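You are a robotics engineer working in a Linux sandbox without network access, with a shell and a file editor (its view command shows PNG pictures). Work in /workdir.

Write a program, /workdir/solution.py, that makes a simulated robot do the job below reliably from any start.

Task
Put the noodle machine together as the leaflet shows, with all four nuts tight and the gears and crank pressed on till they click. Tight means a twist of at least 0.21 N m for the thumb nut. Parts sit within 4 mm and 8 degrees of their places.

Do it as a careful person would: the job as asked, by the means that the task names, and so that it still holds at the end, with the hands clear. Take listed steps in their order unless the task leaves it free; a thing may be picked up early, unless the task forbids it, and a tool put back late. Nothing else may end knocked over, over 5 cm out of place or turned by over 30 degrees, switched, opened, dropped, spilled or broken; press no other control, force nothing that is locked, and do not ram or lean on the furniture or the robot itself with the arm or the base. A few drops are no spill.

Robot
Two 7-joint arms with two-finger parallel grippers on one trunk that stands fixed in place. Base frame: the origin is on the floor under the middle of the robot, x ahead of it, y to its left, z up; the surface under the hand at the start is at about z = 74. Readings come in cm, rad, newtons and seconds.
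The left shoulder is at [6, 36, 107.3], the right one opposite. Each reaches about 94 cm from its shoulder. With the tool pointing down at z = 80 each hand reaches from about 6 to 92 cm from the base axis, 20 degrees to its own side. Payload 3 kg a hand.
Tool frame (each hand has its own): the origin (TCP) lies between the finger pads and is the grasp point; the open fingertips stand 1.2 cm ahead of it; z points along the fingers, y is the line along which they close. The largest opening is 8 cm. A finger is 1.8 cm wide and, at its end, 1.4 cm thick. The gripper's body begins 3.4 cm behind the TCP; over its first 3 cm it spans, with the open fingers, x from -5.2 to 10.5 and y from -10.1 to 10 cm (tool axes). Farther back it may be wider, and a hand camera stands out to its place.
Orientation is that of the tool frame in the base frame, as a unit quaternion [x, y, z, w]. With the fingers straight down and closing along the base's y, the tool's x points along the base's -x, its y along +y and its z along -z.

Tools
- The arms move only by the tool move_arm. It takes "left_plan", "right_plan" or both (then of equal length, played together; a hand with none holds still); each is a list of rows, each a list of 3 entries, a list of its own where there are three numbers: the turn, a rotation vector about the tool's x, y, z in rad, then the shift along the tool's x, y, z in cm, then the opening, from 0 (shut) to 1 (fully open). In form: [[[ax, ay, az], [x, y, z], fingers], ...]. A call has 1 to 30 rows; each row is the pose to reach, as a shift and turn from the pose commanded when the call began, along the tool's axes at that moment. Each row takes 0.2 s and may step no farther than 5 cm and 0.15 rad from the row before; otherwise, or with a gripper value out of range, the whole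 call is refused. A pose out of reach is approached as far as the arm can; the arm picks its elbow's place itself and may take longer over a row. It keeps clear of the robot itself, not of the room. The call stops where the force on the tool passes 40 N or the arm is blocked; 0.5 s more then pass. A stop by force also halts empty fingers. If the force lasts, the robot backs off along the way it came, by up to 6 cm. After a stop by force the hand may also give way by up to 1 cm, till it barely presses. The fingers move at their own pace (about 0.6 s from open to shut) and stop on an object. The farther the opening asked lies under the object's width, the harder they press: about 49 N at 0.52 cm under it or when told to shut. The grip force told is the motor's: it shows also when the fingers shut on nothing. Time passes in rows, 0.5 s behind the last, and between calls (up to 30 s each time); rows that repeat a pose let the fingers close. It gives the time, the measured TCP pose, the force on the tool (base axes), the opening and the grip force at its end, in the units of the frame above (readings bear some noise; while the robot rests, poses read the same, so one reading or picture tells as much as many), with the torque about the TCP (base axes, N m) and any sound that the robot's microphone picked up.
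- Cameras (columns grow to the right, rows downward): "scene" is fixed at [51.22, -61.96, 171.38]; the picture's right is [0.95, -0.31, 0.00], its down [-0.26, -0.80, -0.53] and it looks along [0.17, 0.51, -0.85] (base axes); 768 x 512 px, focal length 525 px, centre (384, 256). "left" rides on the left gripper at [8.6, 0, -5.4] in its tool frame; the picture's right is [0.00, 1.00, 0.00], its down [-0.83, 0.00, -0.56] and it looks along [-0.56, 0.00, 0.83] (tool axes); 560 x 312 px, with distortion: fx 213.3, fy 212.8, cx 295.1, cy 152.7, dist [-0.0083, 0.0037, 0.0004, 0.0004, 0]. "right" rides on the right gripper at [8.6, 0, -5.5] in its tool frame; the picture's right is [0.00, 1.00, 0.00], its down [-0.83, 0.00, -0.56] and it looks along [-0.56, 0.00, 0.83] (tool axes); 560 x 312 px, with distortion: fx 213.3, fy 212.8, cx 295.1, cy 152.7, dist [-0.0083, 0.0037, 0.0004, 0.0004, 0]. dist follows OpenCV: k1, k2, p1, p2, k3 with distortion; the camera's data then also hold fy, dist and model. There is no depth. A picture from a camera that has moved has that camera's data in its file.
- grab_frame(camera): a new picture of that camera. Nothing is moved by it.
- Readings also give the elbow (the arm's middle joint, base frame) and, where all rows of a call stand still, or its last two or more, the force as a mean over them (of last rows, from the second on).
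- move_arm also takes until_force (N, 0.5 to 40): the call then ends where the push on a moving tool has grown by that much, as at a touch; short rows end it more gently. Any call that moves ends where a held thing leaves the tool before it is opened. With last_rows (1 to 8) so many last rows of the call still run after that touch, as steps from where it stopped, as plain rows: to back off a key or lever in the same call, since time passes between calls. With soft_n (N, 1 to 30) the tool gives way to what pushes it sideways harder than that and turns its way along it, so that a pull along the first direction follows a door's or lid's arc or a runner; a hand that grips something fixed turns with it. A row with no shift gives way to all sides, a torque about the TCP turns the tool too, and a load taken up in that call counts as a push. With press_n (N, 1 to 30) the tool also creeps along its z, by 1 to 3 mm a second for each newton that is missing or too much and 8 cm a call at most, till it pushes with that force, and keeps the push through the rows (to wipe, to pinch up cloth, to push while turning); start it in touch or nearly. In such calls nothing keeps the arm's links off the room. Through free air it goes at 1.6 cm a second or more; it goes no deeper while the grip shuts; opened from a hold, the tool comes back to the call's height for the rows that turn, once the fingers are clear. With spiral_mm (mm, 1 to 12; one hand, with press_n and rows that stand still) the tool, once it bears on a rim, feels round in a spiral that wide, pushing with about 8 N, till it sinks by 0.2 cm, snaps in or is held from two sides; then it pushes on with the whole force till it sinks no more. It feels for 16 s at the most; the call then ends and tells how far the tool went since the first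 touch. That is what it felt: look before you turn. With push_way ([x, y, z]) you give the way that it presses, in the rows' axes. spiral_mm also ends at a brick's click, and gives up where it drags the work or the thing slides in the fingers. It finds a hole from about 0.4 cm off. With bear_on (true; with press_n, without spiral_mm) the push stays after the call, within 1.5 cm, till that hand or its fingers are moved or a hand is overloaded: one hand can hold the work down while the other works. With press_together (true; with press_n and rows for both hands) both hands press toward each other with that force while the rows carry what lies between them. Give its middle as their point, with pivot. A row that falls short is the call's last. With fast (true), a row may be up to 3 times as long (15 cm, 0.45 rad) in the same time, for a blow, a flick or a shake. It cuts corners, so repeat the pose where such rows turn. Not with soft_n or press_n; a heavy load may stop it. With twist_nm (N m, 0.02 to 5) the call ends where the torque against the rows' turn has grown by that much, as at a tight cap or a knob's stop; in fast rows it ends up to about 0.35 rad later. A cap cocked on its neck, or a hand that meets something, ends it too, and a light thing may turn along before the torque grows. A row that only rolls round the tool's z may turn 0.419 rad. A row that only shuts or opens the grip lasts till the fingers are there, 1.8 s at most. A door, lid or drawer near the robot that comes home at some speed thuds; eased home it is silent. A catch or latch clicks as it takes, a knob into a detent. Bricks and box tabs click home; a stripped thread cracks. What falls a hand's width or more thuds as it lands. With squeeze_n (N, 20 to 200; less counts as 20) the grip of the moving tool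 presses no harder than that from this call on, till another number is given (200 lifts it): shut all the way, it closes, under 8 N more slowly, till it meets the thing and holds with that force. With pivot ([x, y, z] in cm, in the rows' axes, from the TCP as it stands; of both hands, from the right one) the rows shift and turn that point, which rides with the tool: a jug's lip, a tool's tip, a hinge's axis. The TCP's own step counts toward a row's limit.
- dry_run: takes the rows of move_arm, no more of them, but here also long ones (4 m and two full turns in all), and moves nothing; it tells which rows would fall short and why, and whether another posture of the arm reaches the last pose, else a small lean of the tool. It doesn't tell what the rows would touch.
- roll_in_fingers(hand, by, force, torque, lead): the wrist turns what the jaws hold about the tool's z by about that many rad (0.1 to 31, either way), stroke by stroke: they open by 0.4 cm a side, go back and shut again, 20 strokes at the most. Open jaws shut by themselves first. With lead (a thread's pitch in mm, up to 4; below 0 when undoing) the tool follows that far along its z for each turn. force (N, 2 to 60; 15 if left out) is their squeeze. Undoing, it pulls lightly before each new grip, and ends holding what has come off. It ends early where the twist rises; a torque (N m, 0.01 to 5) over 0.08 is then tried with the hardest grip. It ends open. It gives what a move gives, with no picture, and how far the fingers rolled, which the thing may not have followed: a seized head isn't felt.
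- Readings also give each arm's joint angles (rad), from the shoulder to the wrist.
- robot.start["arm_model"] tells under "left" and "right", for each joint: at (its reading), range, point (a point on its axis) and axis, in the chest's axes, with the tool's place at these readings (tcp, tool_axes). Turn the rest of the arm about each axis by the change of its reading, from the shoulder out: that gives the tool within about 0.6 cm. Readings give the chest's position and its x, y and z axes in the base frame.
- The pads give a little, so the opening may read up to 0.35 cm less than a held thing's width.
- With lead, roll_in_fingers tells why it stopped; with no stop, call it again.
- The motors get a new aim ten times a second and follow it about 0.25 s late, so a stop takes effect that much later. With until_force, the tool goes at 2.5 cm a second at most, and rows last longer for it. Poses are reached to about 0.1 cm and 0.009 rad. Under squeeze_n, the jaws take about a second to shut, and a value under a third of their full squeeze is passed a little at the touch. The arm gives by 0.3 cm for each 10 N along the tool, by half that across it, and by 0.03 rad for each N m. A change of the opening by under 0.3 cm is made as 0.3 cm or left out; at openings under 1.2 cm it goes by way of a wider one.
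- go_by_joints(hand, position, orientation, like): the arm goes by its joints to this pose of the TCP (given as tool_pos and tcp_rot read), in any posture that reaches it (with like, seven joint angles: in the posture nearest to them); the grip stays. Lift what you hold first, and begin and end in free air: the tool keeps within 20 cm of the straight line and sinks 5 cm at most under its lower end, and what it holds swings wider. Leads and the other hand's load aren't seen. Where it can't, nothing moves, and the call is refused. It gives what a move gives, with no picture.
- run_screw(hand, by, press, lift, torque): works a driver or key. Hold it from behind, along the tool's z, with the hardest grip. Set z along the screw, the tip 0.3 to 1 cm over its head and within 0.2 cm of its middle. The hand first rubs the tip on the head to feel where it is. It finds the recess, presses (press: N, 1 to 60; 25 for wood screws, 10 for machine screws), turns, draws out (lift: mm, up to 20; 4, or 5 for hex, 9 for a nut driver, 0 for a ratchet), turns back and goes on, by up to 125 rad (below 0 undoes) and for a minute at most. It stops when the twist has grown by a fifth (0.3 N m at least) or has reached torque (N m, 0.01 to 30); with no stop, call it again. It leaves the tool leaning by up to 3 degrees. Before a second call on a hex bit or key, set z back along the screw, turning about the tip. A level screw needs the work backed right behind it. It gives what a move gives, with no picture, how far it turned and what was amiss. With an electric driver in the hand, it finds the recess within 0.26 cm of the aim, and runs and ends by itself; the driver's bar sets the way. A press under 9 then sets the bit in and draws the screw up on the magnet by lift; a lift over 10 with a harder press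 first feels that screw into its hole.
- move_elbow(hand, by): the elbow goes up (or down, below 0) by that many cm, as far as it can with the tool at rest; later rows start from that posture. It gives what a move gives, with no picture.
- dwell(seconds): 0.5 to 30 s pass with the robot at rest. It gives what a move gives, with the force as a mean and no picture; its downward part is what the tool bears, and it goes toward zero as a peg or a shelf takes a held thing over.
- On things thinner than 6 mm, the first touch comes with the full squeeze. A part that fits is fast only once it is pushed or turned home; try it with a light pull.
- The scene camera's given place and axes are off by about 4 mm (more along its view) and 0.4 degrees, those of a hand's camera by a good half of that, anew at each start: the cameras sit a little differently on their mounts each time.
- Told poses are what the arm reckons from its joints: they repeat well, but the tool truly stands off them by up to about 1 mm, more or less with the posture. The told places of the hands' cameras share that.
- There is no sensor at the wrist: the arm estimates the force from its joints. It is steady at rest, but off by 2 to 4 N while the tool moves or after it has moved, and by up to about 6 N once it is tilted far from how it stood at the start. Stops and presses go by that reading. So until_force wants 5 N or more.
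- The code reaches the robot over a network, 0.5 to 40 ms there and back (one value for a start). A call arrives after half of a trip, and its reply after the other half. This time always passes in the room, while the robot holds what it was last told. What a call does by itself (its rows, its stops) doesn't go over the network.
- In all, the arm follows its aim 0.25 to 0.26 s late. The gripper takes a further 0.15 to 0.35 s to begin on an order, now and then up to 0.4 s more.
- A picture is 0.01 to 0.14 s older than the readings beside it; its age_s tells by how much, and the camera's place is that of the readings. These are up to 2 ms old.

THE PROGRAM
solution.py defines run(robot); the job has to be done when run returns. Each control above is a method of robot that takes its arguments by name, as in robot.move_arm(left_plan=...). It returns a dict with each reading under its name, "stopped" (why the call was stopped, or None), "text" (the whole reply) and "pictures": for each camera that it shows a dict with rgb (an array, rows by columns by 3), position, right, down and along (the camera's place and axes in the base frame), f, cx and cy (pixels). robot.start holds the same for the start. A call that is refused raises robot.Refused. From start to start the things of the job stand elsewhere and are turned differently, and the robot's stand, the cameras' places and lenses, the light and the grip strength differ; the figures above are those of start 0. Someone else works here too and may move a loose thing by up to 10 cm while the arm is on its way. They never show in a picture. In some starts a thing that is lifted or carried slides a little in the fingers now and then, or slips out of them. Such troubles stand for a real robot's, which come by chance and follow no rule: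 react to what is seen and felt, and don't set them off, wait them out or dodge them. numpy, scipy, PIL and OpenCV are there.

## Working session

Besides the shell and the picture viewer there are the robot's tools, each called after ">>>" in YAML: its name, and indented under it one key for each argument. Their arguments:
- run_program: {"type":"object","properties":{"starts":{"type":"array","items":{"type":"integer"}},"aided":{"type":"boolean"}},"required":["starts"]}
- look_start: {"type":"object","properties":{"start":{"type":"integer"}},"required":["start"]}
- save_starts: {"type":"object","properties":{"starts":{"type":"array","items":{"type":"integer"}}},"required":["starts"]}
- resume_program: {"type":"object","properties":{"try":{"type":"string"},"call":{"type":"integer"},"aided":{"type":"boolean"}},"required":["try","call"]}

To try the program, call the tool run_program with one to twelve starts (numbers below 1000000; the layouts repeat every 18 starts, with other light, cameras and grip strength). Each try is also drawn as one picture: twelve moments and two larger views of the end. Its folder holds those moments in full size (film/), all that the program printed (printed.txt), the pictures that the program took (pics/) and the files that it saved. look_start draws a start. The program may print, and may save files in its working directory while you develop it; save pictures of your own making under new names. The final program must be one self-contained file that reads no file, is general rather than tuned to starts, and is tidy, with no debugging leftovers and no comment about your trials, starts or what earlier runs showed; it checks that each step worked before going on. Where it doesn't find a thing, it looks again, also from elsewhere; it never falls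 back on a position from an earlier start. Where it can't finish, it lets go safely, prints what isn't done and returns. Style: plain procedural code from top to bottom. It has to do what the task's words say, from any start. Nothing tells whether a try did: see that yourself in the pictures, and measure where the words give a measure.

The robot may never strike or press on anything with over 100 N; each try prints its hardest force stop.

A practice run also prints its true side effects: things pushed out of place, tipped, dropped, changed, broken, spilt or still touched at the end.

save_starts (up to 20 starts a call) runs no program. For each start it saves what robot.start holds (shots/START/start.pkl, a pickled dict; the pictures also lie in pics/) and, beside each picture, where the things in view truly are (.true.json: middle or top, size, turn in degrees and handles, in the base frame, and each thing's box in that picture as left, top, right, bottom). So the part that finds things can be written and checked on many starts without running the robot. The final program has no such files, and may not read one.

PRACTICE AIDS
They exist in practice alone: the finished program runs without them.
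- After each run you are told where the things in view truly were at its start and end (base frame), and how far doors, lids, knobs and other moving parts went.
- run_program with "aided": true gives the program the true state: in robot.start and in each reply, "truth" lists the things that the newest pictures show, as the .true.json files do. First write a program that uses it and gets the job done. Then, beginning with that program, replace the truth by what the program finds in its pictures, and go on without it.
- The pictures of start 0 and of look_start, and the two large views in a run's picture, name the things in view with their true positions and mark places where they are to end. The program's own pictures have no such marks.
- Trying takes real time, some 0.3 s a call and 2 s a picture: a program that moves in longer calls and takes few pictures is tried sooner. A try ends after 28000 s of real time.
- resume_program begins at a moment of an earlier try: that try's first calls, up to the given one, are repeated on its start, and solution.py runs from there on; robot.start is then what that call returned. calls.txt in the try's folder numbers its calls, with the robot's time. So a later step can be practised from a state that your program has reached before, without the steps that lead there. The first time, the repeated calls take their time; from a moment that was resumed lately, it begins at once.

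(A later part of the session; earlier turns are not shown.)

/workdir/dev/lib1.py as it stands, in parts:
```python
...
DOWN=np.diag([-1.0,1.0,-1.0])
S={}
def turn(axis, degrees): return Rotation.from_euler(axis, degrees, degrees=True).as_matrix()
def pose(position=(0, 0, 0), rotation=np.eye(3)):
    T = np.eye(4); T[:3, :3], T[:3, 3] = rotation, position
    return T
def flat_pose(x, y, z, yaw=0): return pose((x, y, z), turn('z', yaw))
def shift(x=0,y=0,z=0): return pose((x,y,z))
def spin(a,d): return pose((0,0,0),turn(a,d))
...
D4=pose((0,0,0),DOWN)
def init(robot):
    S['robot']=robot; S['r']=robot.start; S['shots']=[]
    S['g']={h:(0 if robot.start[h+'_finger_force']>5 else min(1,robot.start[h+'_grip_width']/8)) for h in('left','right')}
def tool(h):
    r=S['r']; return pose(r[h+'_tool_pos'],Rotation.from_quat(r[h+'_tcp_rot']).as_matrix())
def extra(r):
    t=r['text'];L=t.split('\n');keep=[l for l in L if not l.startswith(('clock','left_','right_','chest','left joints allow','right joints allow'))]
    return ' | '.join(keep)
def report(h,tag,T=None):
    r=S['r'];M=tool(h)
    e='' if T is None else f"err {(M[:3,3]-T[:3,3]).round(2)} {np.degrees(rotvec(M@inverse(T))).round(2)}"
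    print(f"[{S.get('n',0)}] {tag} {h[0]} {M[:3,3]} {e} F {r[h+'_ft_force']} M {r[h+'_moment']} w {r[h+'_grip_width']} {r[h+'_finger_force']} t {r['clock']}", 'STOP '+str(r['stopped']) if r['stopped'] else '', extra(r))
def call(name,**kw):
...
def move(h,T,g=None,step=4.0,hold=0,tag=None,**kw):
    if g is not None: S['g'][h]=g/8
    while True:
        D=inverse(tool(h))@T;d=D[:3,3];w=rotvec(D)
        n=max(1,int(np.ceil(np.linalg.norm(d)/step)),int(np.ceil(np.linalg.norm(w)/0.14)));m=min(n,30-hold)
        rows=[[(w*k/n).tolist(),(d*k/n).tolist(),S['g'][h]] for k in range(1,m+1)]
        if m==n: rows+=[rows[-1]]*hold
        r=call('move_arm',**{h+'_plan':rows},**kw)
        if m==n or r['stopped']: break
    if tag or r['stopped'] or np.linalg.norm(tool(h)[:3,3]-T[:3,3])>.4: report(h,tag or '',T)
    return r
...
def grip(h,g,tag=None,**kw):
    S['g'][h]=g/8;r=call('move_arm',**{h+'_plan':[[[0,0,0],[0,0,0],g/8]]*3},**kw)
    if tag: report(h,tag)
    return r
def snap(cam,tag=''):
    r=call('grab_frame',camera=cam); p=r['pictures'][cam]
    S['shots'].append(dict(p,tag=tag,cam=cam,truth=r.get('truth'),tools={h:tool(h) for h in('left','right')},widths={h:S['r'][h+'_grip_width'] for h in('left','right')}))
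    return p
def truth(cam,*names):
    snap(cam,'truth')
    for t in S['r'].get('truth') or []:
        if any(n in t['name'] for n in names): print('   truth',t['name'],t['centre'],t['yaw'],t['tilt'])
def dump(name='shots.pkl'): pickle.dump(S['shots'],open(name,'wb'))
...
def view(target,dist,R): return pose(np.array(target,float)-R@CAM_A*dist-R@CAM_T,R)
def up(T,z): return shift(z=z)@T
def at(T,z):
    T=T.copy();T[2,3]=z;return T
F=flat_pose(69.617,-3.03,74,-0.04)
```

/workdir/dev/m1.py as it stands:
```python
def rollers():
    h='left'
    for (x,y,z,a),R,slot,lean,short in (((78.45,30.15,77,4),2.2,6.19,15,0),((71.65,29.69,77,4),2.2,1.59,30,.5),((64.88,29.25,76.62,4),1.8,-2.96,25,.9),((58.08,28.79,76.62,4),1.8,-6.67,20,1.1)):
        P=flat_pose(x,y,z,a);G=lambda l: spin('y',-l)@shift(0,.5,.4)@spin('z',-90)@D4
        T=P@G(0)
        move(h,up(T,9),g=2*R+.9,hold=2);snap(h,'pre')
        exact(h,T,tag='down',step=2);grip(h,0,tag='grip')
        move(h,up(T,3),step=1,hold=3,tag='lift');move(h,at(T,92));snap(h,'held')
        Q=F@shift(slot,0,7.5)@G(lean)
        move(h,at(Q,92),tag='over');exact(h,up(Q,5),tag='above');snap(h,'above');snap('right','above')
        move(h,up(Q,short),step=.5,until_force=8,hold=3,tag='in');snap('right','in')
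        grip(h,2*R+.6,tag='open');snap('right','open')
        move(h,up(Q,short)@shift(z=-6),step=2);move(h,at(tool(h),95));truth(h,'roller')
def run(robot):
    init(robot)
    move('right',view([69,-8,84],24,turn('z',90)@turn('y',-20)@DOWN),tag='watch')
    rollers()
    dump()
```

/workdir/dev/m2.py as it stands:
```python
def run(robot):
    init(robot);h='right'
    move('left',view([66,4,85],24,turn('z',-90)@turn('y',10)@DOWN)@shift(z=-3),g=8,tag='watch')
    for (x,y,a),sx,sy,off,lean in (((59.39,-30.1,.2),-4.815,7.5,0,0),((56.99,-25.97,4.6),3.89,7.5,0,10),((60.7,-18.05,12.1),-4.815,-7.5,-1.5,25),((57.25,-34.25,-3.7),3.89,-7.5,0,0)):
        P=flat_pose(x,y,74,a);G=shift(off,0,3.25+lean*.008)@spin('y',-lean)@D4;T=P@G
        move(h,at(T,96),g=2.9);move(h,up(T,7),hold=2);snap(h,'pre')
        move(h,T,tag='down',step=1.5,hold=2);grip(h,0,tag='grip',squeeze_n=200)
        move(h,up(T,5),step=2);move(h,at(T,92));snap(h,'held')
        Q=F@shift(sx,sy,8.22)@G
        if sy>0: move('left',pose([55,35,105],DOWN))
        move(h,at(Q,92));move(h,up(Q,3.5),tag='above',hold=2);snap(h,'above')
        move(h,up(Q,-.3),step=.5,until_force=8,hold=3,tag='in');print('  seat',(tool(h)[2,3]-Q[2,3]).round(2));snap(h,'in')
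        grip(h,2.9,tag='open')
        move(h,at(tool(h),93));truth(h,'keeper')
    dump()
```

>>> resume_program:
  try: "010_start0"
  call: 80
  aided: true

```text
start 0: the program ran to its end; ended at 172 s after 67 calls; force stops 0; side effects: none; picture: runs/011_start0/film.png
truly, at the start (base frame, cm): grooved roller middle [58.1, 27.9, 76.6], turned 4.0 degrees; grooved roller middle [64.9, 28.4, 76.6], turned 4.0 degrees; smooth roller middle [71.7, 28.8, 77.0], turned 4.0 degrees; long drive roller middle [78.5, 28.2, 77.0], turned 4.0 degrees; short keeper middle [60.7, -18.1, 75.9], turned -78.0 degrees; short keeper middle [59.4, -30.1, 75.9], turned -90.0 degrees; long keeper middle [57.0, -26.0, 75.9], turned -85.0 degrees; long keeper middle [57.2, -34.3, 75.9], turned -94.0 degrees; top strap middle [87.5, 22.1, 75.6], turned -92.0 degrees; top strap middle [92.1, 21.9, 75.6], turned -92.0 degrees; feed chute middle [89.8, -28.1, 75.2], turned -67.0 degrees; thumb nut middle [67.6, -17.4, 74.8], turned -80.0 degrees; thumb nut middle [72.5, -30.6, 74.8], turned -93.0 degrees; thumb nut middle [68.3, -25.8, 74.8], turned -107.0 degrees; thumb nut middle [72.0, -43.1, 74.8], turned -83.0 degrees; small gear middle [74.2, -24.8, 75.1], turned -98.0 degrees
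truly, at the end (base frame, cm): grooved roller middle [63.0, -4.0, 81.5], turned 0.0 degrees; grooved roller middle [66.6, -3.9, 81.5], turned 0.0 degrees; smooth roller middle [71.2, -3.9, 81.5], turned 180.0 degrees; long drive roller middle [75.8, -5.0, 81.5], turned 0.0 degrees; short keeper middle [64.8, -10.5, 84.0], turned -90.0 degrees; short keeper middle [64.8, 4.4, 84.0], turned -90.0 degrees; long keeper middle [73.5, 4.4, 84.0], turned -90.0 degrees; long keeper middle [73.5, -10.6, 84.0], turned -90.0 degrees; top strap middle [87.5, 22.1, 75.6], turned -92.0 degrees; top strap middle [92.1, 21.9, 75.6], turned -92.0 degrees; feed chute middle [89.8, -28.1, 75.2], turned -67.0 degrees; thumb nut middle [67.6, -17.4, 74.8], turned -80.0 degrees; thumb nut middle [72.5, -30.6, 74.8], turned -93.0 degrees; thumb nut middle [68.3, -25.8, 74.8], turned -107.0 degrees; thumb nut middle [72.0, -43.1, 74.8], turned -83.0 degrees; small gear middle [74.2, -24.8, 75.1], turned -98.0 degrees
 0.24 -0.03] F [1.1, -0.2, -2.0] M [-0.03, 0.05, -0.09] w 2.09 49.3 t 131.5  
[31] in r [73.46  4.47 85.5 ] err [-0.05  0.    0.25] [-0.23 -0.1   0.02] F [1.7, 0.8, 3.2] M [-0.01, 0.22, -0.13] w 2.09 49.4 t 134.3  
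  seat -0.05
[33] open r [73.45  4.46 85.49]  F [-0.1, 0.6, -1.3] M [-0.03, 0.01, -0.18] w 2.88 0.1 t 136.3  
   truth short keeper [60.7, -18.1, 75.9] -78.0 0
   truth short keeper [64.8, 4.4, 84.0] -90.0 0
   truth long keeper [73.5, 4.4, 84.0] -90.0 0
   truth long keeper [57.2, -34.3, 75.9] -94.0 0
[39] down r [ 59.23 -18.44  77.46] err [-0.   -0.08  0.01] [0.13 0.04 0.04] F [-2.5, 0.1, -1.1] M [-0.03, -0.24, -0.17] w 2.88 0.1 t 142.7  
[40] grip r [ 59.23 -18.43  77.47]  F [-2.3, 0.3, -1.1] M [0.0, -0.29, -0.17] w 2.09 48.9 t 144.3  
[45] above r [ 63.32 -10.49  89.2 ] err [0.02 0.04 0.03] [-0.04 -0.07 -0.32] F [-0.5, 1.2, -3.4] M [-0.18, -0.03, -0.19] w 2.09 48.8 t 148.8  
[47] in r [ 63.33 -10.52  85.62] err [0.03 0.01 0.25] [ 0.09 -0.18  0.18] F [-1.5, 0.4, 1.9] M [-0.1, -0.14, -0.08] w 2.09 48.8 t 151.5  
  seat -0.05
[49] open r [ 63.32 -10.51  85.62]  F [-0.9, 1.0, -0.6] M [-0.14, -0.05, -0.06] w 2.88 0.0 t 153.9  
   truth short keeper [64.8, -10.5, 84.0] -90.0 0
   truth short keeper [64.8, 4.4, 84.0] -90.0 0
   truth long keeper [73.5, 4.4, 84.0] -90.0 0
   truth long keeper [57.2, -34.3, 75.9] -94.0 0
[55] down r [ 57.28 -34.26  77.28] err [ 0.03 -0.01  0.03] [0.23 0.11 0.15] F [1.0, 1.4, 0.2] M [-0.15, 0.13, -0.07] w 2.88 0.0 t 160.3  
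[56] grip r [ 57.27 -34.25  77.29]  F [1.3, 1.2, 0.1] M [-0.15, 0.13, -0.07] w 2.09 49.0 t 161.8  
[61] above r [ 73.46 -10.55  88.96] err [-0.04 -0.02 -0.01] [0.   0.11 0.04] F [0.2, 0.8, -2.9] M [-0.07, 0.08, -0.1] w 2.09 48.5 t 167.4  
[63] in r [ 73.54 -10.56  85.45] err [ 0.04 -0.03  0.28] [0.11 0.11 0.04] F [-1.6, -0.5, 0.6] M [0.02, -0.07, 0.04] w 2.09 49.1 t 169.9 STOP stopped in row 10 (right hand): the force on the tool changed by as much as was asked; the commanded pose now lies on the row's line, as far along as the tool got stopped in row 10 (right hand): the force on the tool changed by as much as was asked; the commanded pose now lies on the row's line, as far along as the tool got
  seat -0.02
[65] open r [ 73.54 -10.57  85.45]  F [-1.2, -0.6, 0.5] M [-0.01, -0.14, 0.04] w 2.88 0.1 t 171.5  
   truth short keeper [64.8, -10.5, 84.0] -90.0 0
   truth short keeper [64.8, 4.4, 84.0] -90.0 0
   truth long keeper [73.5, 4.4, 84.0] -90.0 0
   truth long keeper [73.5, -10.6, 84.0] -90.0 0
```

```bash
cd /workdir/dev; tail -3 ../runs/011_start0/calls.txt; python3 vw.py 011 "[0,1,2,3,4,7,10,12,19]" 1 3
```

```text
145 171.5 s move_arm
146 172.4 s move_arm
147 172.4 s grab_frame
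```

View /workdir/pics/a.png

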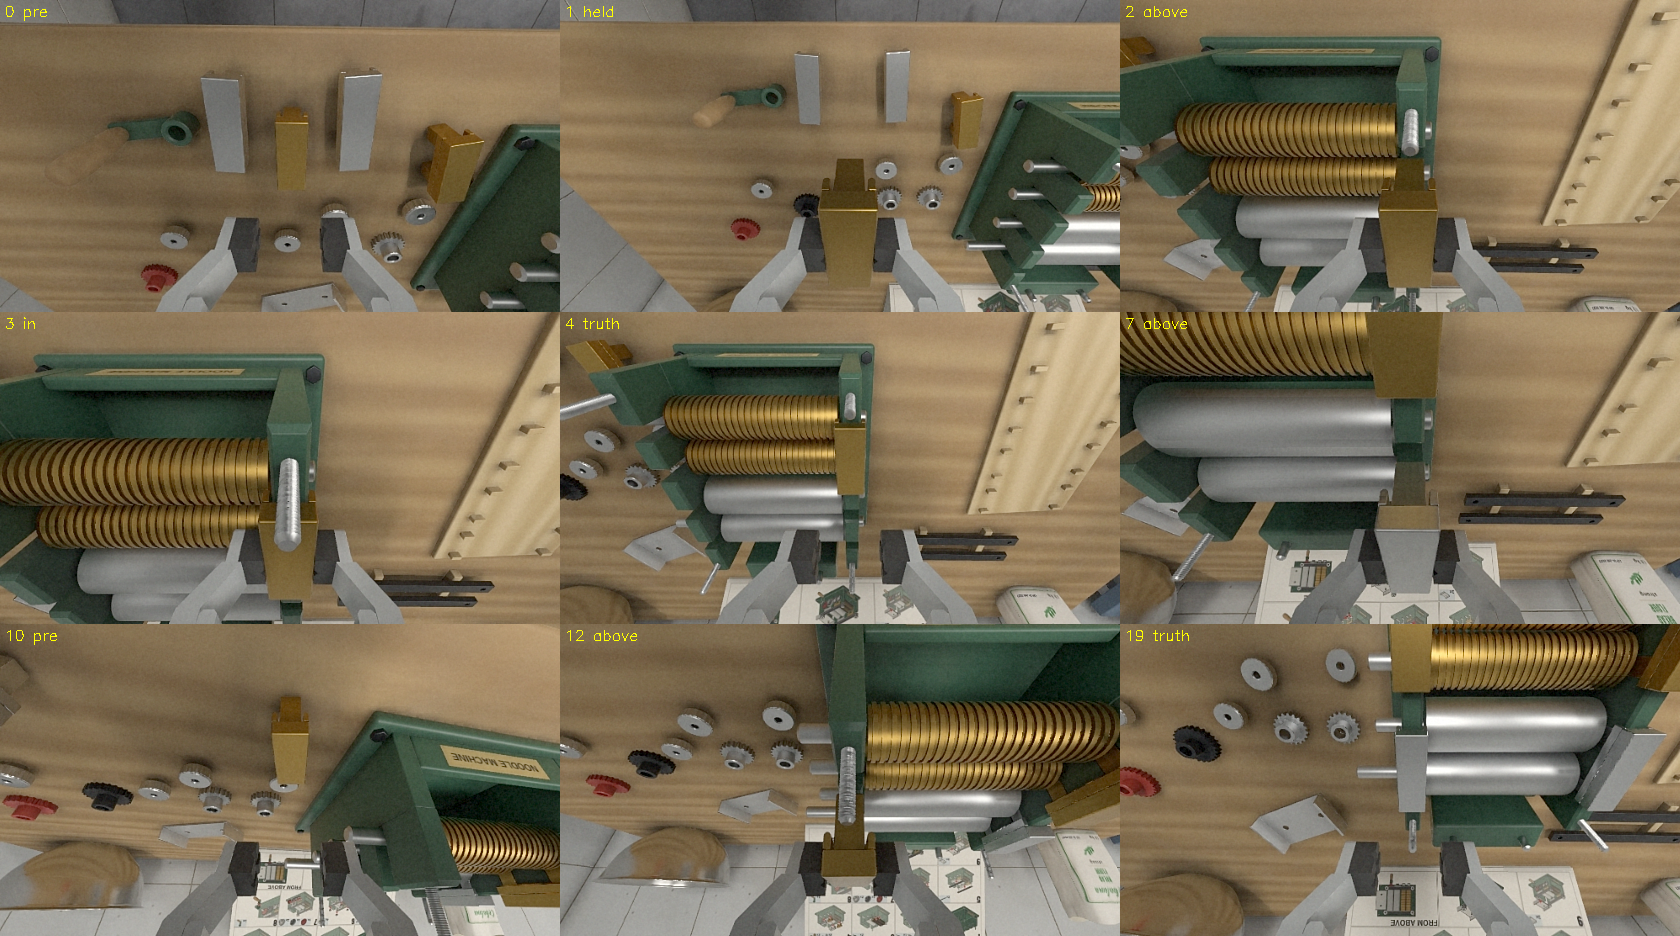

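```bash
cd /workdir/dev; cat > m3.py <<'E'
def strap(x,y,a,sy,lean):
    h='left'
    P=flat_pose(x,y,75.6,a);G=spin('x',lean)@shift(0,0,.65)@D4;T=P@G     # strap x along -y
    move(h,at(T,95),g=2.7);move(h,up(T,6),hold=2);snap(h,'pre')
    move(h,T,tag='down',step=1.5,hold=2);snap(h,'down');grip(h,0,tag='grip');snap(h,'grip')
    move(h,up(T,4),step=2,tag='lift');move(h,at(T,94));snap(h,'held')
    Q=F@shift(0,sy,12.25)@G
    move(h,at(Q,94));move(h,up(Q,3),tag='above',hold=2);snap(h,'above');snap('right','above')
    move(h,up(Q,-.3),step=.4,until_force=8,hold=3,tag='in');print('  seat',(tool(h)[2,3]-Q[2,3]).round(2));snap(h,'in');snap('right','in')
    grip(h,2.7,tag='open')
    move(h,at(tool(h),95));truth(h,'strap')
def run(robot):
    init(robot);h='left'
    move('right',view([69,-11,86],22,turn('z',90)@turn('y',-35)@DOWN),g=8,tag='watch')
    strap(87.51,22.06,-91.6,-7.49,-14)
    P=flat_pose(92.1,21.9,76,-1.6);G=shift(-.3,0,0)@spin('y',-40)@D4@shift(-.9,0,-1.2);T=P@G
    move(h,at(T,90)@shift(z=-5),g=7);move(h,up(T,3),hold=2,tag='pre');snap(h,'pre')
    move(h,up(T,-.25),step=.5,until_force=6,hold=2,tag='touch');snap(h,'touch')
    move(h,shift(x=-5)@up(T,-.25),step=.7,hold=2,tag='drag');snap(h,'drag')
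    move(h,up(tool(h),4));truth(h,'strap')
    dump()
E
cat lib1.py m3.py > ../solution.py
```

```text
(no output)
```

>>> resume_program:
  try: "011_start0"
  call: 146
  aided: true

```text
start 0: the program ran to its end; ended at 206 s after 30 calls; force stops 0; side effects: none; picture: runs/012_start0/film.png
truly, at the start (base frame, cm): grooved roller middle [58.1, 27.9, 76.6], turned 4.0 degrees; grooved roller middle [64.9, 28.4, 76.6], turned 4.0 degrees; smooth roller middle [71.7, 28.8, 77.0], turned 4.0 degrees; long drive roller middle [78.5, 28.2, 77.0], turned 4.0 degrees; short keeper middle [60.7, -18.1, 75.9], turned -78.0 degrees; short keeper middle [59.4, -30.1, 75.9], turned -90.0 degrees; long keeper middle [57.0, -26.0, 75.9], turned -85.0 degrees; long keeper middle [57.2, -34.3, 75.9], turned -94.0 degrees; top strap middle [87.5, 22.1, 75.6], turned -92.0 degrees; top strap middle [92.1, 21.9, 75.6], turned -92.0 degrees; feed chute middle [89.8, -28.1, 75.2], turned -67.0 degrees; thumb nut middle [67.6, -17.4, 74.8], turned -80.0 degrees; thumb nut middle [72.5, -30.6, 74.8], turned -93.0 degrees; thumb nut middle [68.3, -25.8, 74.8], turned -107.0 degrees; thumb nut middle [72.0, -43.1, 74.8], turned -83.0 degrees; small gear middle [74.2, -24.8, 75.1], turned -98.0 degrees
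truly, at the end (base frame, cm): grooved roller middle [63.0, -4.0, 81.5], turned 0.0 degrees; grooved roller middle [66.6, -3.9, 81.5], turned 0.0 degrees; smooth roller middle [71.2, -3.9, 81.5], turned 180.0 degrees; long drive roller middle [75.8, -5.0, 81.5], turned 0.0 degrees; short keeper middle [60.0, -15.4, 75.6], turned -92.0 degrees; short keeper middle [64.8, 4.4, 84.0], turned -90.0 degrees; long keeper middle [73.5, 4.4, 84.0], turned -90.0 degrees; long keeper middle [73.5, -10.5, 84.0], turned -90.0 degrees; top strap middle [84.4, 22.1, 74.9], turned -91.0 degrees; top strap middle [91.9, 22.0, 75.6], turned -89.0 degrees; feed chute middle [89.8, -28.1, 75.2], turned -67.0 degrees; thumb nut middle [67.6, -17.4, 74.8], turned -80.0 degrees; thumb nut middle [72.5, -30.6, 74.8], turned -93.0 degrees; thumb nut middle [68.3, -25.8, 74.8], turned -107.0 degrees; thumb nut middle [72.0, -43.1, 74.8], turned -83.0 degrees; small gear middle [74.2, -24.8, 75.1], turned -98.0 degrees
[5] down l [80.9 24.6 95.9] err [-6.77  2.54 19.67] [ 2.21 -2.29 17.88] F [-0.3, 0.6, -0.5] M [-0.06, 0.01, 0.04] w 2.74 0.1 t 181.7  left hand out of reach, approached as far as the arm can: row 1 (row 1: the arm is stretched; short by 0.7 cm and 0.017 rad)
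[7] grip l [80.95 24.57 95.92]  F [0.1, 0.6, -0.5] M [-0.08, 0.08, 0.11] w 0.0 35.3 t 183.2  
[9] lift l [80.97 24.58 95.74] err [-6.7   2.52 15.51] [ 2.2  -2.46 17.79] F [0.5, 1.7, 0.0] M [-0.24, 0.02, 0.12] w 0.0 35.5 t 184.0  left hand out of reach, approached as far as the arm can: row 1 (row 1: the arm is stretched; short by 1.7 cm and 0.035 rad)
[10]  l [80.96 24.6  95.72] err [-6.71  2.54  1.72] [ 2.21 -2.29 17.88] F [0.1, 1.6, 0.7] M [-0.15, -0.02, 0.07] w 0.0 34.7 t 184.7  left hand out of reach, approached as far as the arm can: row 1 (row 1: the arm is stretched; short by 2.5 cm and 0.105 rad)
[13] above l [ 69.63 -10.31  89.92] err [0.02 0.05 0.04] [-0.14 -0.36 -0.03] F [-0.6, 1.2, 1.2] M [-0.25, 0.14, -0.14] w 0.0 34.6 t 189.0  
[16] in l [ 69.68 -10.3   87.37] err [0.07 0.06 0.79] [ 0.11  0.21 -0.1 ] F [-0.8, 1.9, 0.4] M [-0.14, -0.11, 0.05] w 0.0 35.1 t 191.5 STOP stopped in row 10 (left hand): the force on the tool changed by as much as was asked; the commanded pose now lies on the row's line, as far along as the tool got stopped in row 10 (left hand): the force on the tool changed by as much as was asked; the commanded pose now lies on the row's line, as far along as the tool got
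  seat 0.49
[19] open l [ 69.68 -10.3   87.36]  F [-0.7, 1.9, -0.2] M [-0.22, -0.05, 0.01] w 2.7 0.0 t 193.1  
   truth top strap [87.5, 22.1, 75.6] -92.0 0
   truth top strap [92.1, 21.9, 75.6] -92.0 0
[23] pre l [91.88 22.05 80.51] err [0.16 0.14 0.01] [ 0.15 -0.5  -0.17] F [2.2, -1.9, 1.4] M [0.09, 0.37, 0.1] w 6.97 0.1 t 199.8  
[25] touch l [91.73 21.94 77.53] err [0.01 0.03 0.28] [-0.09  0.23 -0.14] F [1.7, -1.4, 3.7] M [0.21, 0.44, 0.17] w 6.97 0.0 t 202.0 STOP stopped in row 8 (left hand): the force on the tool changed by as much as was asked; the commanded pose now lies on the row's line, as far along as the tool got stopped in row 8 (left hand): the force on the tool changed by as much as was asked; the commanded pose now lies on the row's line, as far along as the tool got
[27] drag l [86.79 21.91 77.31] err [ 0.07 -0.    0.06] [-0.2   0.12 -0.18] F [2.7, -2.2, 3.1] M [0.14, 0.17, 0.06] w 6.97 0.0 t 204.6  
   truth top strap [84.4, 22.1, 74.9] -91.0 91
   truth top strap [91.9, 22.0, 75.6] -89.0 0
```

```bash
cd /workdir/dev; head -5 ../runs/012_start0/printed.txt | cut -c1-250; python3 vw.py 012 "[4,5,6,7,8,9,10,11,12]" 1 3
```

```text
[1] watch r [ 69.05 -21.38  94.29] err [0.05 0.02 0.01] [ 0.15 -0.02  0.33] F [-0.3, -0.3, -1.6] M [0.11, -0.02, -0.12] w 7.99 0.1 t 177.2  
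[2]  l [80.73 24.72 97.1 ] err [-6.94  2.66  2.1 ] [ 2.16 -2.6  18.79] F [0.1, 0.8, -0.3] M [-0.22, 0.02, 0.02] w 2.74 0.1 t 180.2  left hand out of reach, approached as far as the arm can: row 10 (row 10: the arm is stretched; short by 1.6 cm and 0.
[3]  l [80.78 24.74 96.79] err [-6.89  2.68 14.56] [ 2.19 -2.53 18.37] F [0.1, 1.3, 0.1] M [-0.21, 0.06, 0.12] w 2.74 0.2 t 180.9  left hand out of reach, approached as far as the arm can: row 1 (row 1: the arm is stretched; short by 2.9 cm and 0.052
[5] down l [80.9 24.6 95.9] err [-6.77  2.54 19.67] [ 2.21 -2.29 17.88] F [-0.3, 0.6, -0.5] M [-0.06, 0.01, 0.04] w 2.74 0.1 t 181.7  left hand out of reach, approached as far as the arm can: row 1 (row 1: the arm is stretched; short by 0.7 cm and 0.
[7] grip l [80.95 24.57 95.92]  F [0.1, 0.6, -0.5] M [-0.08, 0.08, 0.11] w 0.0 35.3 t 183.2  
```

View /workdir/pics/a.png

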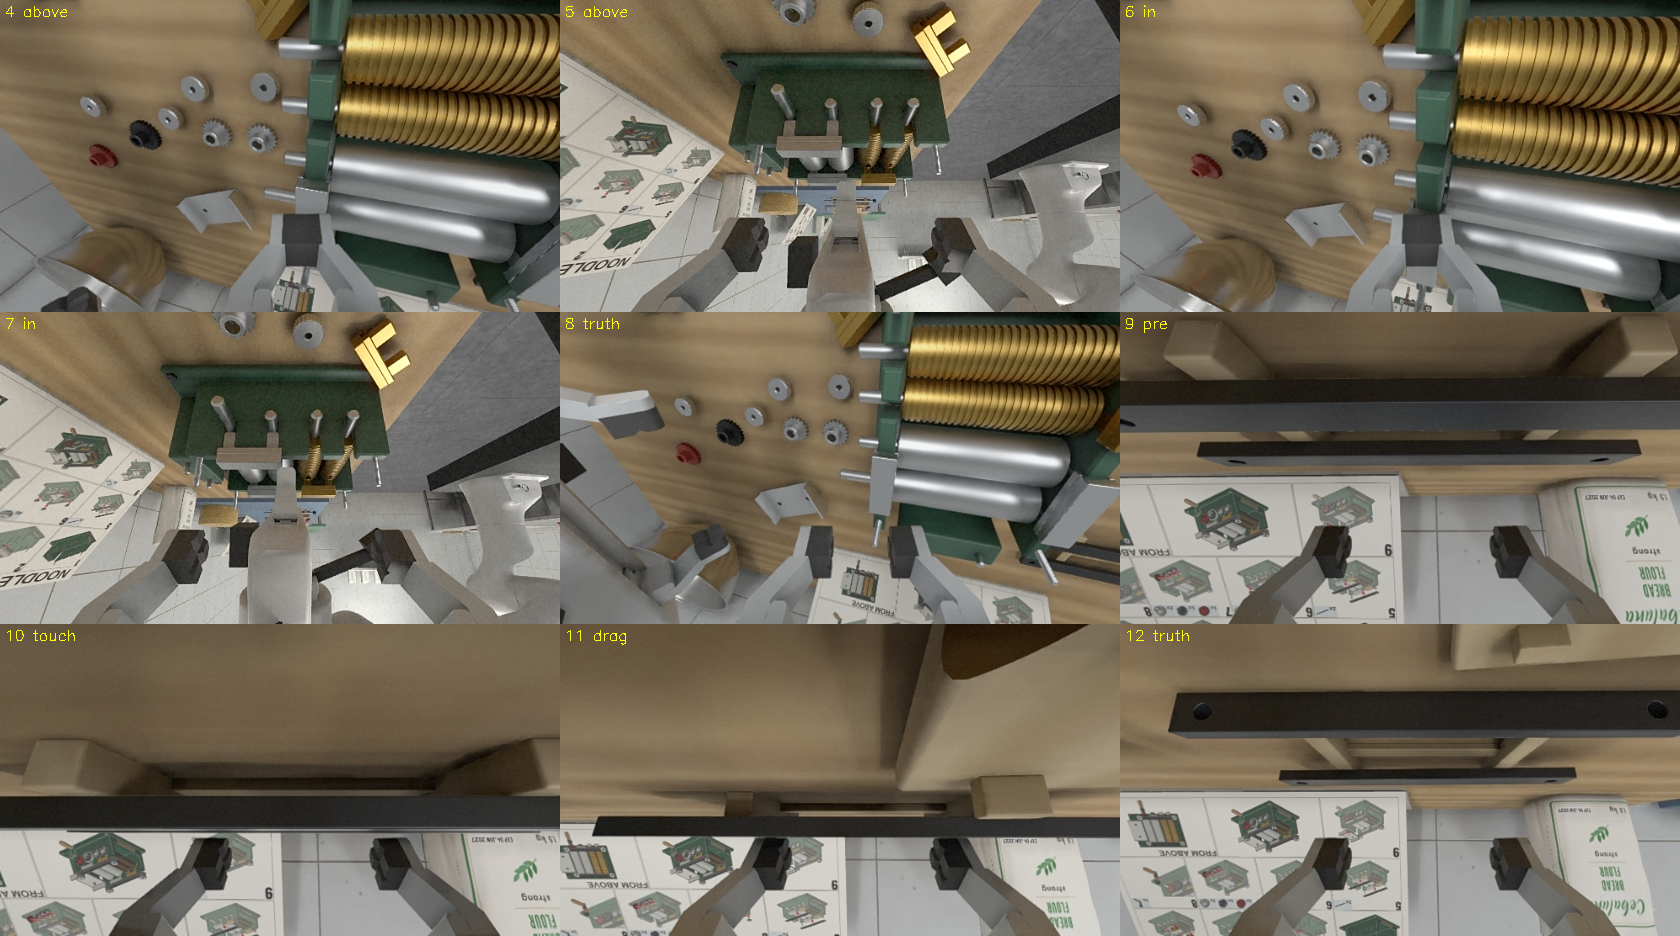

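View /workdir/runs/012_start0/film.png

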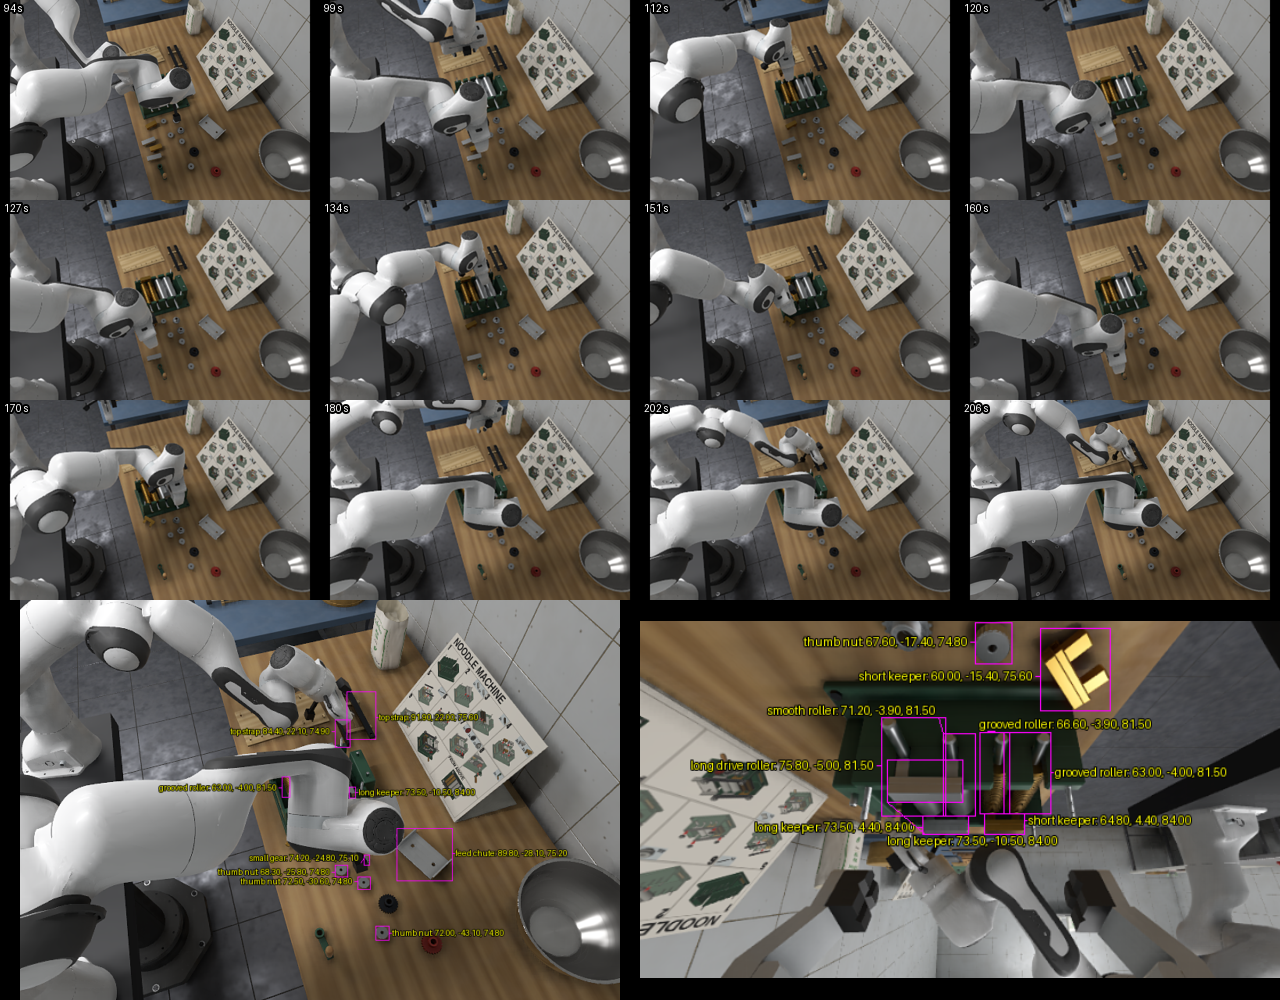

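```bash
cd /workdir; ls runs/012_start0 runs/012_start0/pics runs/012_start0/film | head -80; grep -n -i "sound\|thud" runs/012_start0/printed.txt | cut -c1-200
```

```text
runs/012_start0:
calls.txt
film
film.png
pics
printed.txt
shots.pkl
solution.py

runs/012_start0/film:
00_94s.png
01_99s.png
02_112s.png
03_120s.png
04_127s.png
05_134s.png
06_151s.png
07_160s.png
08_170s.png
09_180s.png
10_202s.png
11_206s.png

runs/012_start0/pics:
179_left.json
179_left.png
181_left.json
181_left.png
183_left.json
183_left.png
186_left.json
186_left.png
189_left.json
189_left.png
190_right.json
190_right.png
193_left.json
193_left.png
194_right.json
194_right.png
197_left.json
197_left.png
200_left.json
200_left.png
203_left.json
203_left.png
205_left.json
205_left.png
207_left.json
207_left.png
```

```bash
cd /workdir; python3 -c "
import cv2,glob,numpy as np
rows=[]
for r in ('011','012'):
    fs=sorted(glob.glob(f'runs/{r}_start0/film/*.png'));print([f.split('/')[-1] for f in fs])
    fs=[f for f in fs if 133<int(f.split('_')[-1][:-5])<181][:4]
    ims=[cv2.resize(cv2.imread(f)[170:400,280:500],None,fx=2,fy=2) for f in fs]
    while len(ims)<4: ims.append(ims[0]*0)
    rows.append(np.hstack(ims));print(fs)
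cv2.imwrite('pics/a.png',np.vstack(rows))"; sed -n 110,135p runs/012_start0/calls.txt | tr '\n' ';';echo; sed -n 110,135p runs/011_start0/calls.txt | tr '\n' ';'
```

```text
['00_0s.png', '01_13s.png', '02_30s.png', '03_41s.png', '04_55s.png', '05_75s.png', '06_86s.png', '07_103s.png', '08_116s.png', '09_130s.png', '10_157s.png', '11_172s.png']
['runs/011_start0/film/10_157s.png', 'runs/011_start0/film/11_172s.png']
['00_94s.png', '01_99s.png', '02_112s.png', '03_120s.png', '04_127s.png', '05_134s.png', '06_151s.png', '07_160s.png', '08_170s.png', '09_180s.png', '10_202s.png', '11_206s.png']
['runs/012_start0/film/05_134s.png', 'runs/012_start0/film/06_151s.png', 'runs/012_start0/film/07_160s.png', 'runs/012_start0/film/08_170s.png']
110 131.6 s grab_frame;111 134.3 s move_arm;112 134.3 s grab_frame;113 136.3 s move_arm;114 137.2 s move_arm;115 137.2 s grab_frame;116 139.2 s move_arm;117 140.8 s move_arm;118 140.8 s grab_frame;119 142.7 s move_arm;120 144.3 s move_arm;121 145.4 s move_arm;122 146.7 s move_arm;123 146.8 s grab_frame;124 148.8 s move_arm;125 150.6 s move_arm;126 150.7 s grab_frame;127 152.8 s move_arm;128 152.8 s grab_frame;129 154.5 s move_arm;130 155.5 s move_arm;131 155.5 s grab_frame;132 158.2 s move_arm;133 160.5 s move_arm;134 160.5 s grab_frame;135 162.4 s move_arm;
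110 131.6 s grab_frame;111 134.3 s move_arm;112 134.3 s grab_frame;113 136.3 s move_arm;114 137.2 s move_arm;115 137.2 s grab_frame;116 139.2 s move_arm;117 140.8 s move_arm;118 140.8 s grab_frame;119 142.7 s move_arm;120 144.3 s move_arm;121 145.4 s move_arm;122 146.5 s move_arm;123 146.5 s grab_frame;124 147.7 s move_arm;125 148.8 s move_arm;126 148.8 s grab_frame;127 151.5 s move_arm;128 151.6 s grab_frame;129 153.9 s move_arm;130 154.9 s move_arm;131 154.9 s grab_frame;132 156.8 s move_arm;133 158.3 s move_arm;134 158.3 s grab_frame;135 160.3 s move_arm;
```

View /workdir/pics/a.png

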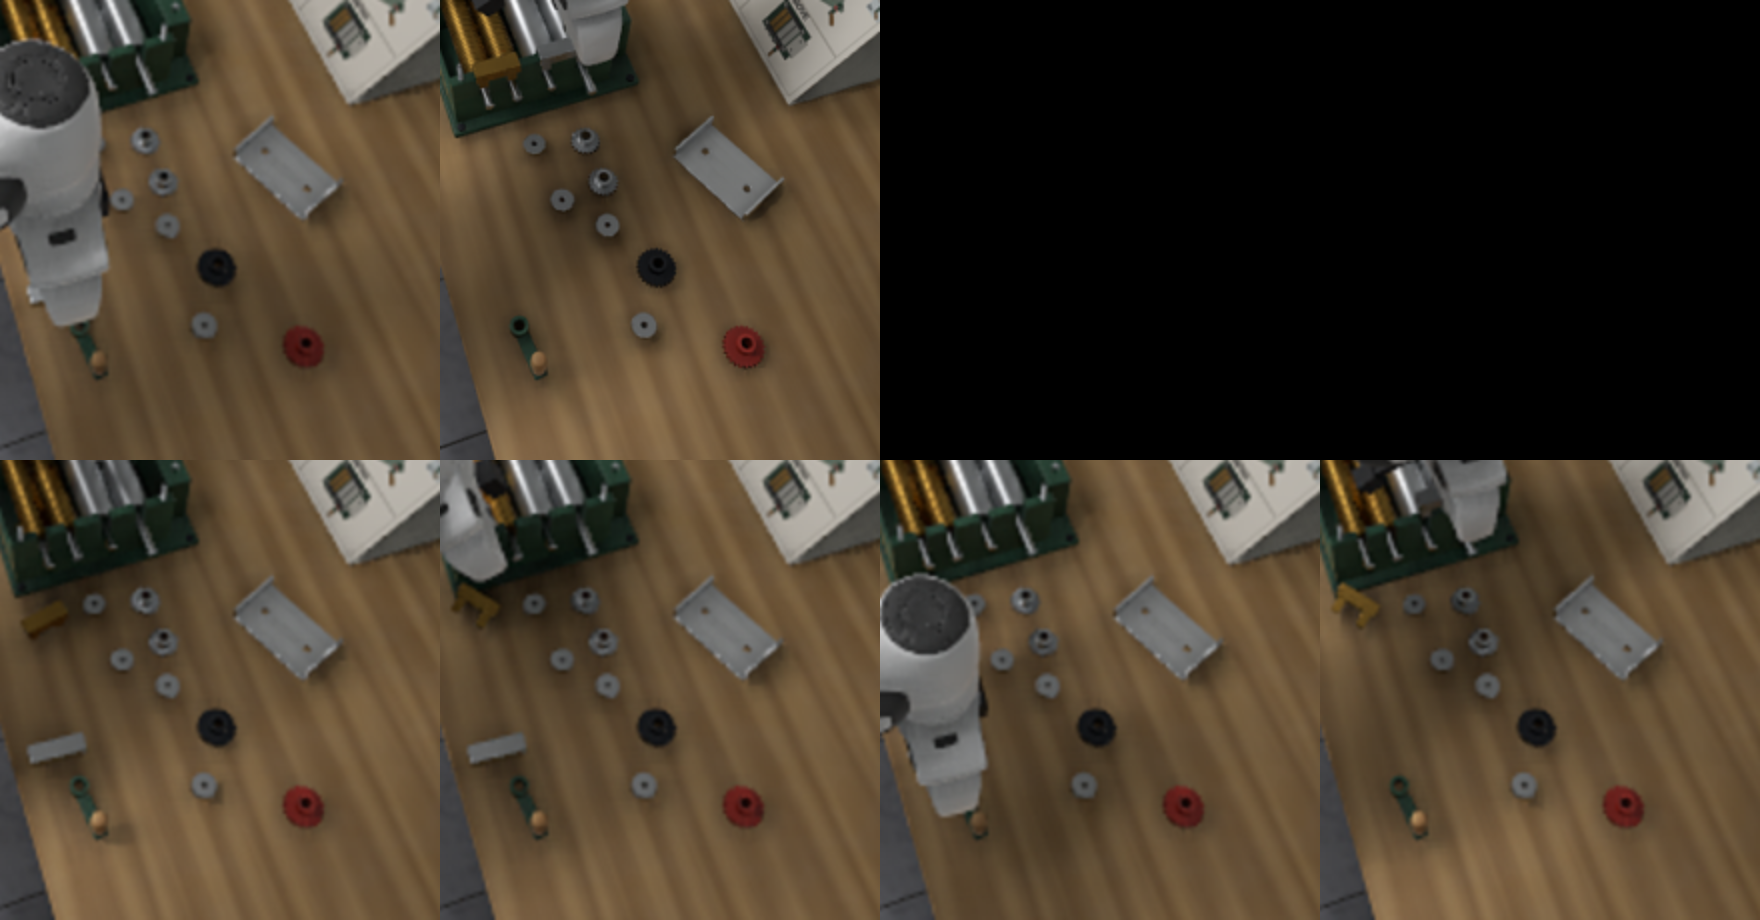

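```bash
cd /workdir/dev; python3 - <<'E'
s=open('lib1.py').read()
s=s.replace("'STOP '+str(r['stopped']) if r['stopped'] else '', extra(r))","extra(r).replace('the force on the tool changed by as much as was asked; the commanded pose now lies on the row\\'s line, as far along as the tool got','TOUCH'),file=S['log'],flush=True)")
s=s.replace("S['shots']=[]\n","S['shots']=[]; S['log']=open('log.txt','w')\n")
s=s.replace("print('   truth',t['name'],t['centre'],t['yaw'],t['tilt'])","print('   truth',t['name'],t['centre'],t['yaw'],t['tilt'],file=S['log'])")
s=s.replace("if tag or r['stopped'] or","if tag or r['stopped'] or extra(r) or")
open('lib1.py','w').write(s)
a=open('m1.py').read().split('def run')[0];b=open('m2.py').read().replace('def run(robot):\n    init(robot);','def keepers():\n    ').replace('    dump()\n','').replace("print('  seat',(tool(h)[2,3]-Q[2,3]).round(2));","")
b=b.replace("move('left',view([66,4,85],24,turn('z',-90)@turn('y',10)@DOWN)@shift(z=-3),g=8,tag='watch')","move('left',pose([55,35,105],DOWN),g=8)").replace("        if sy>0: move('left',pose([55,35,105],DOWN))\n","").replace("step=2);move(h,at(T,92))","step=2,tag='lift');move(h,at(T,92),tag='high')")
open('m12.py','w').write(a.replace(";snap('right','above')","").replace(";snap('right','in')","").replace(";snap('right','open')","")+b)
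open('m4.py','w').write("def run(robot):\n    init(robot);move('right',pose([55,-30,105],DOWN));rollers();keepers();dump()\n")
E
cat lib1.py m12.py m4.py > ../solution.py
```

```text
(no output)
```

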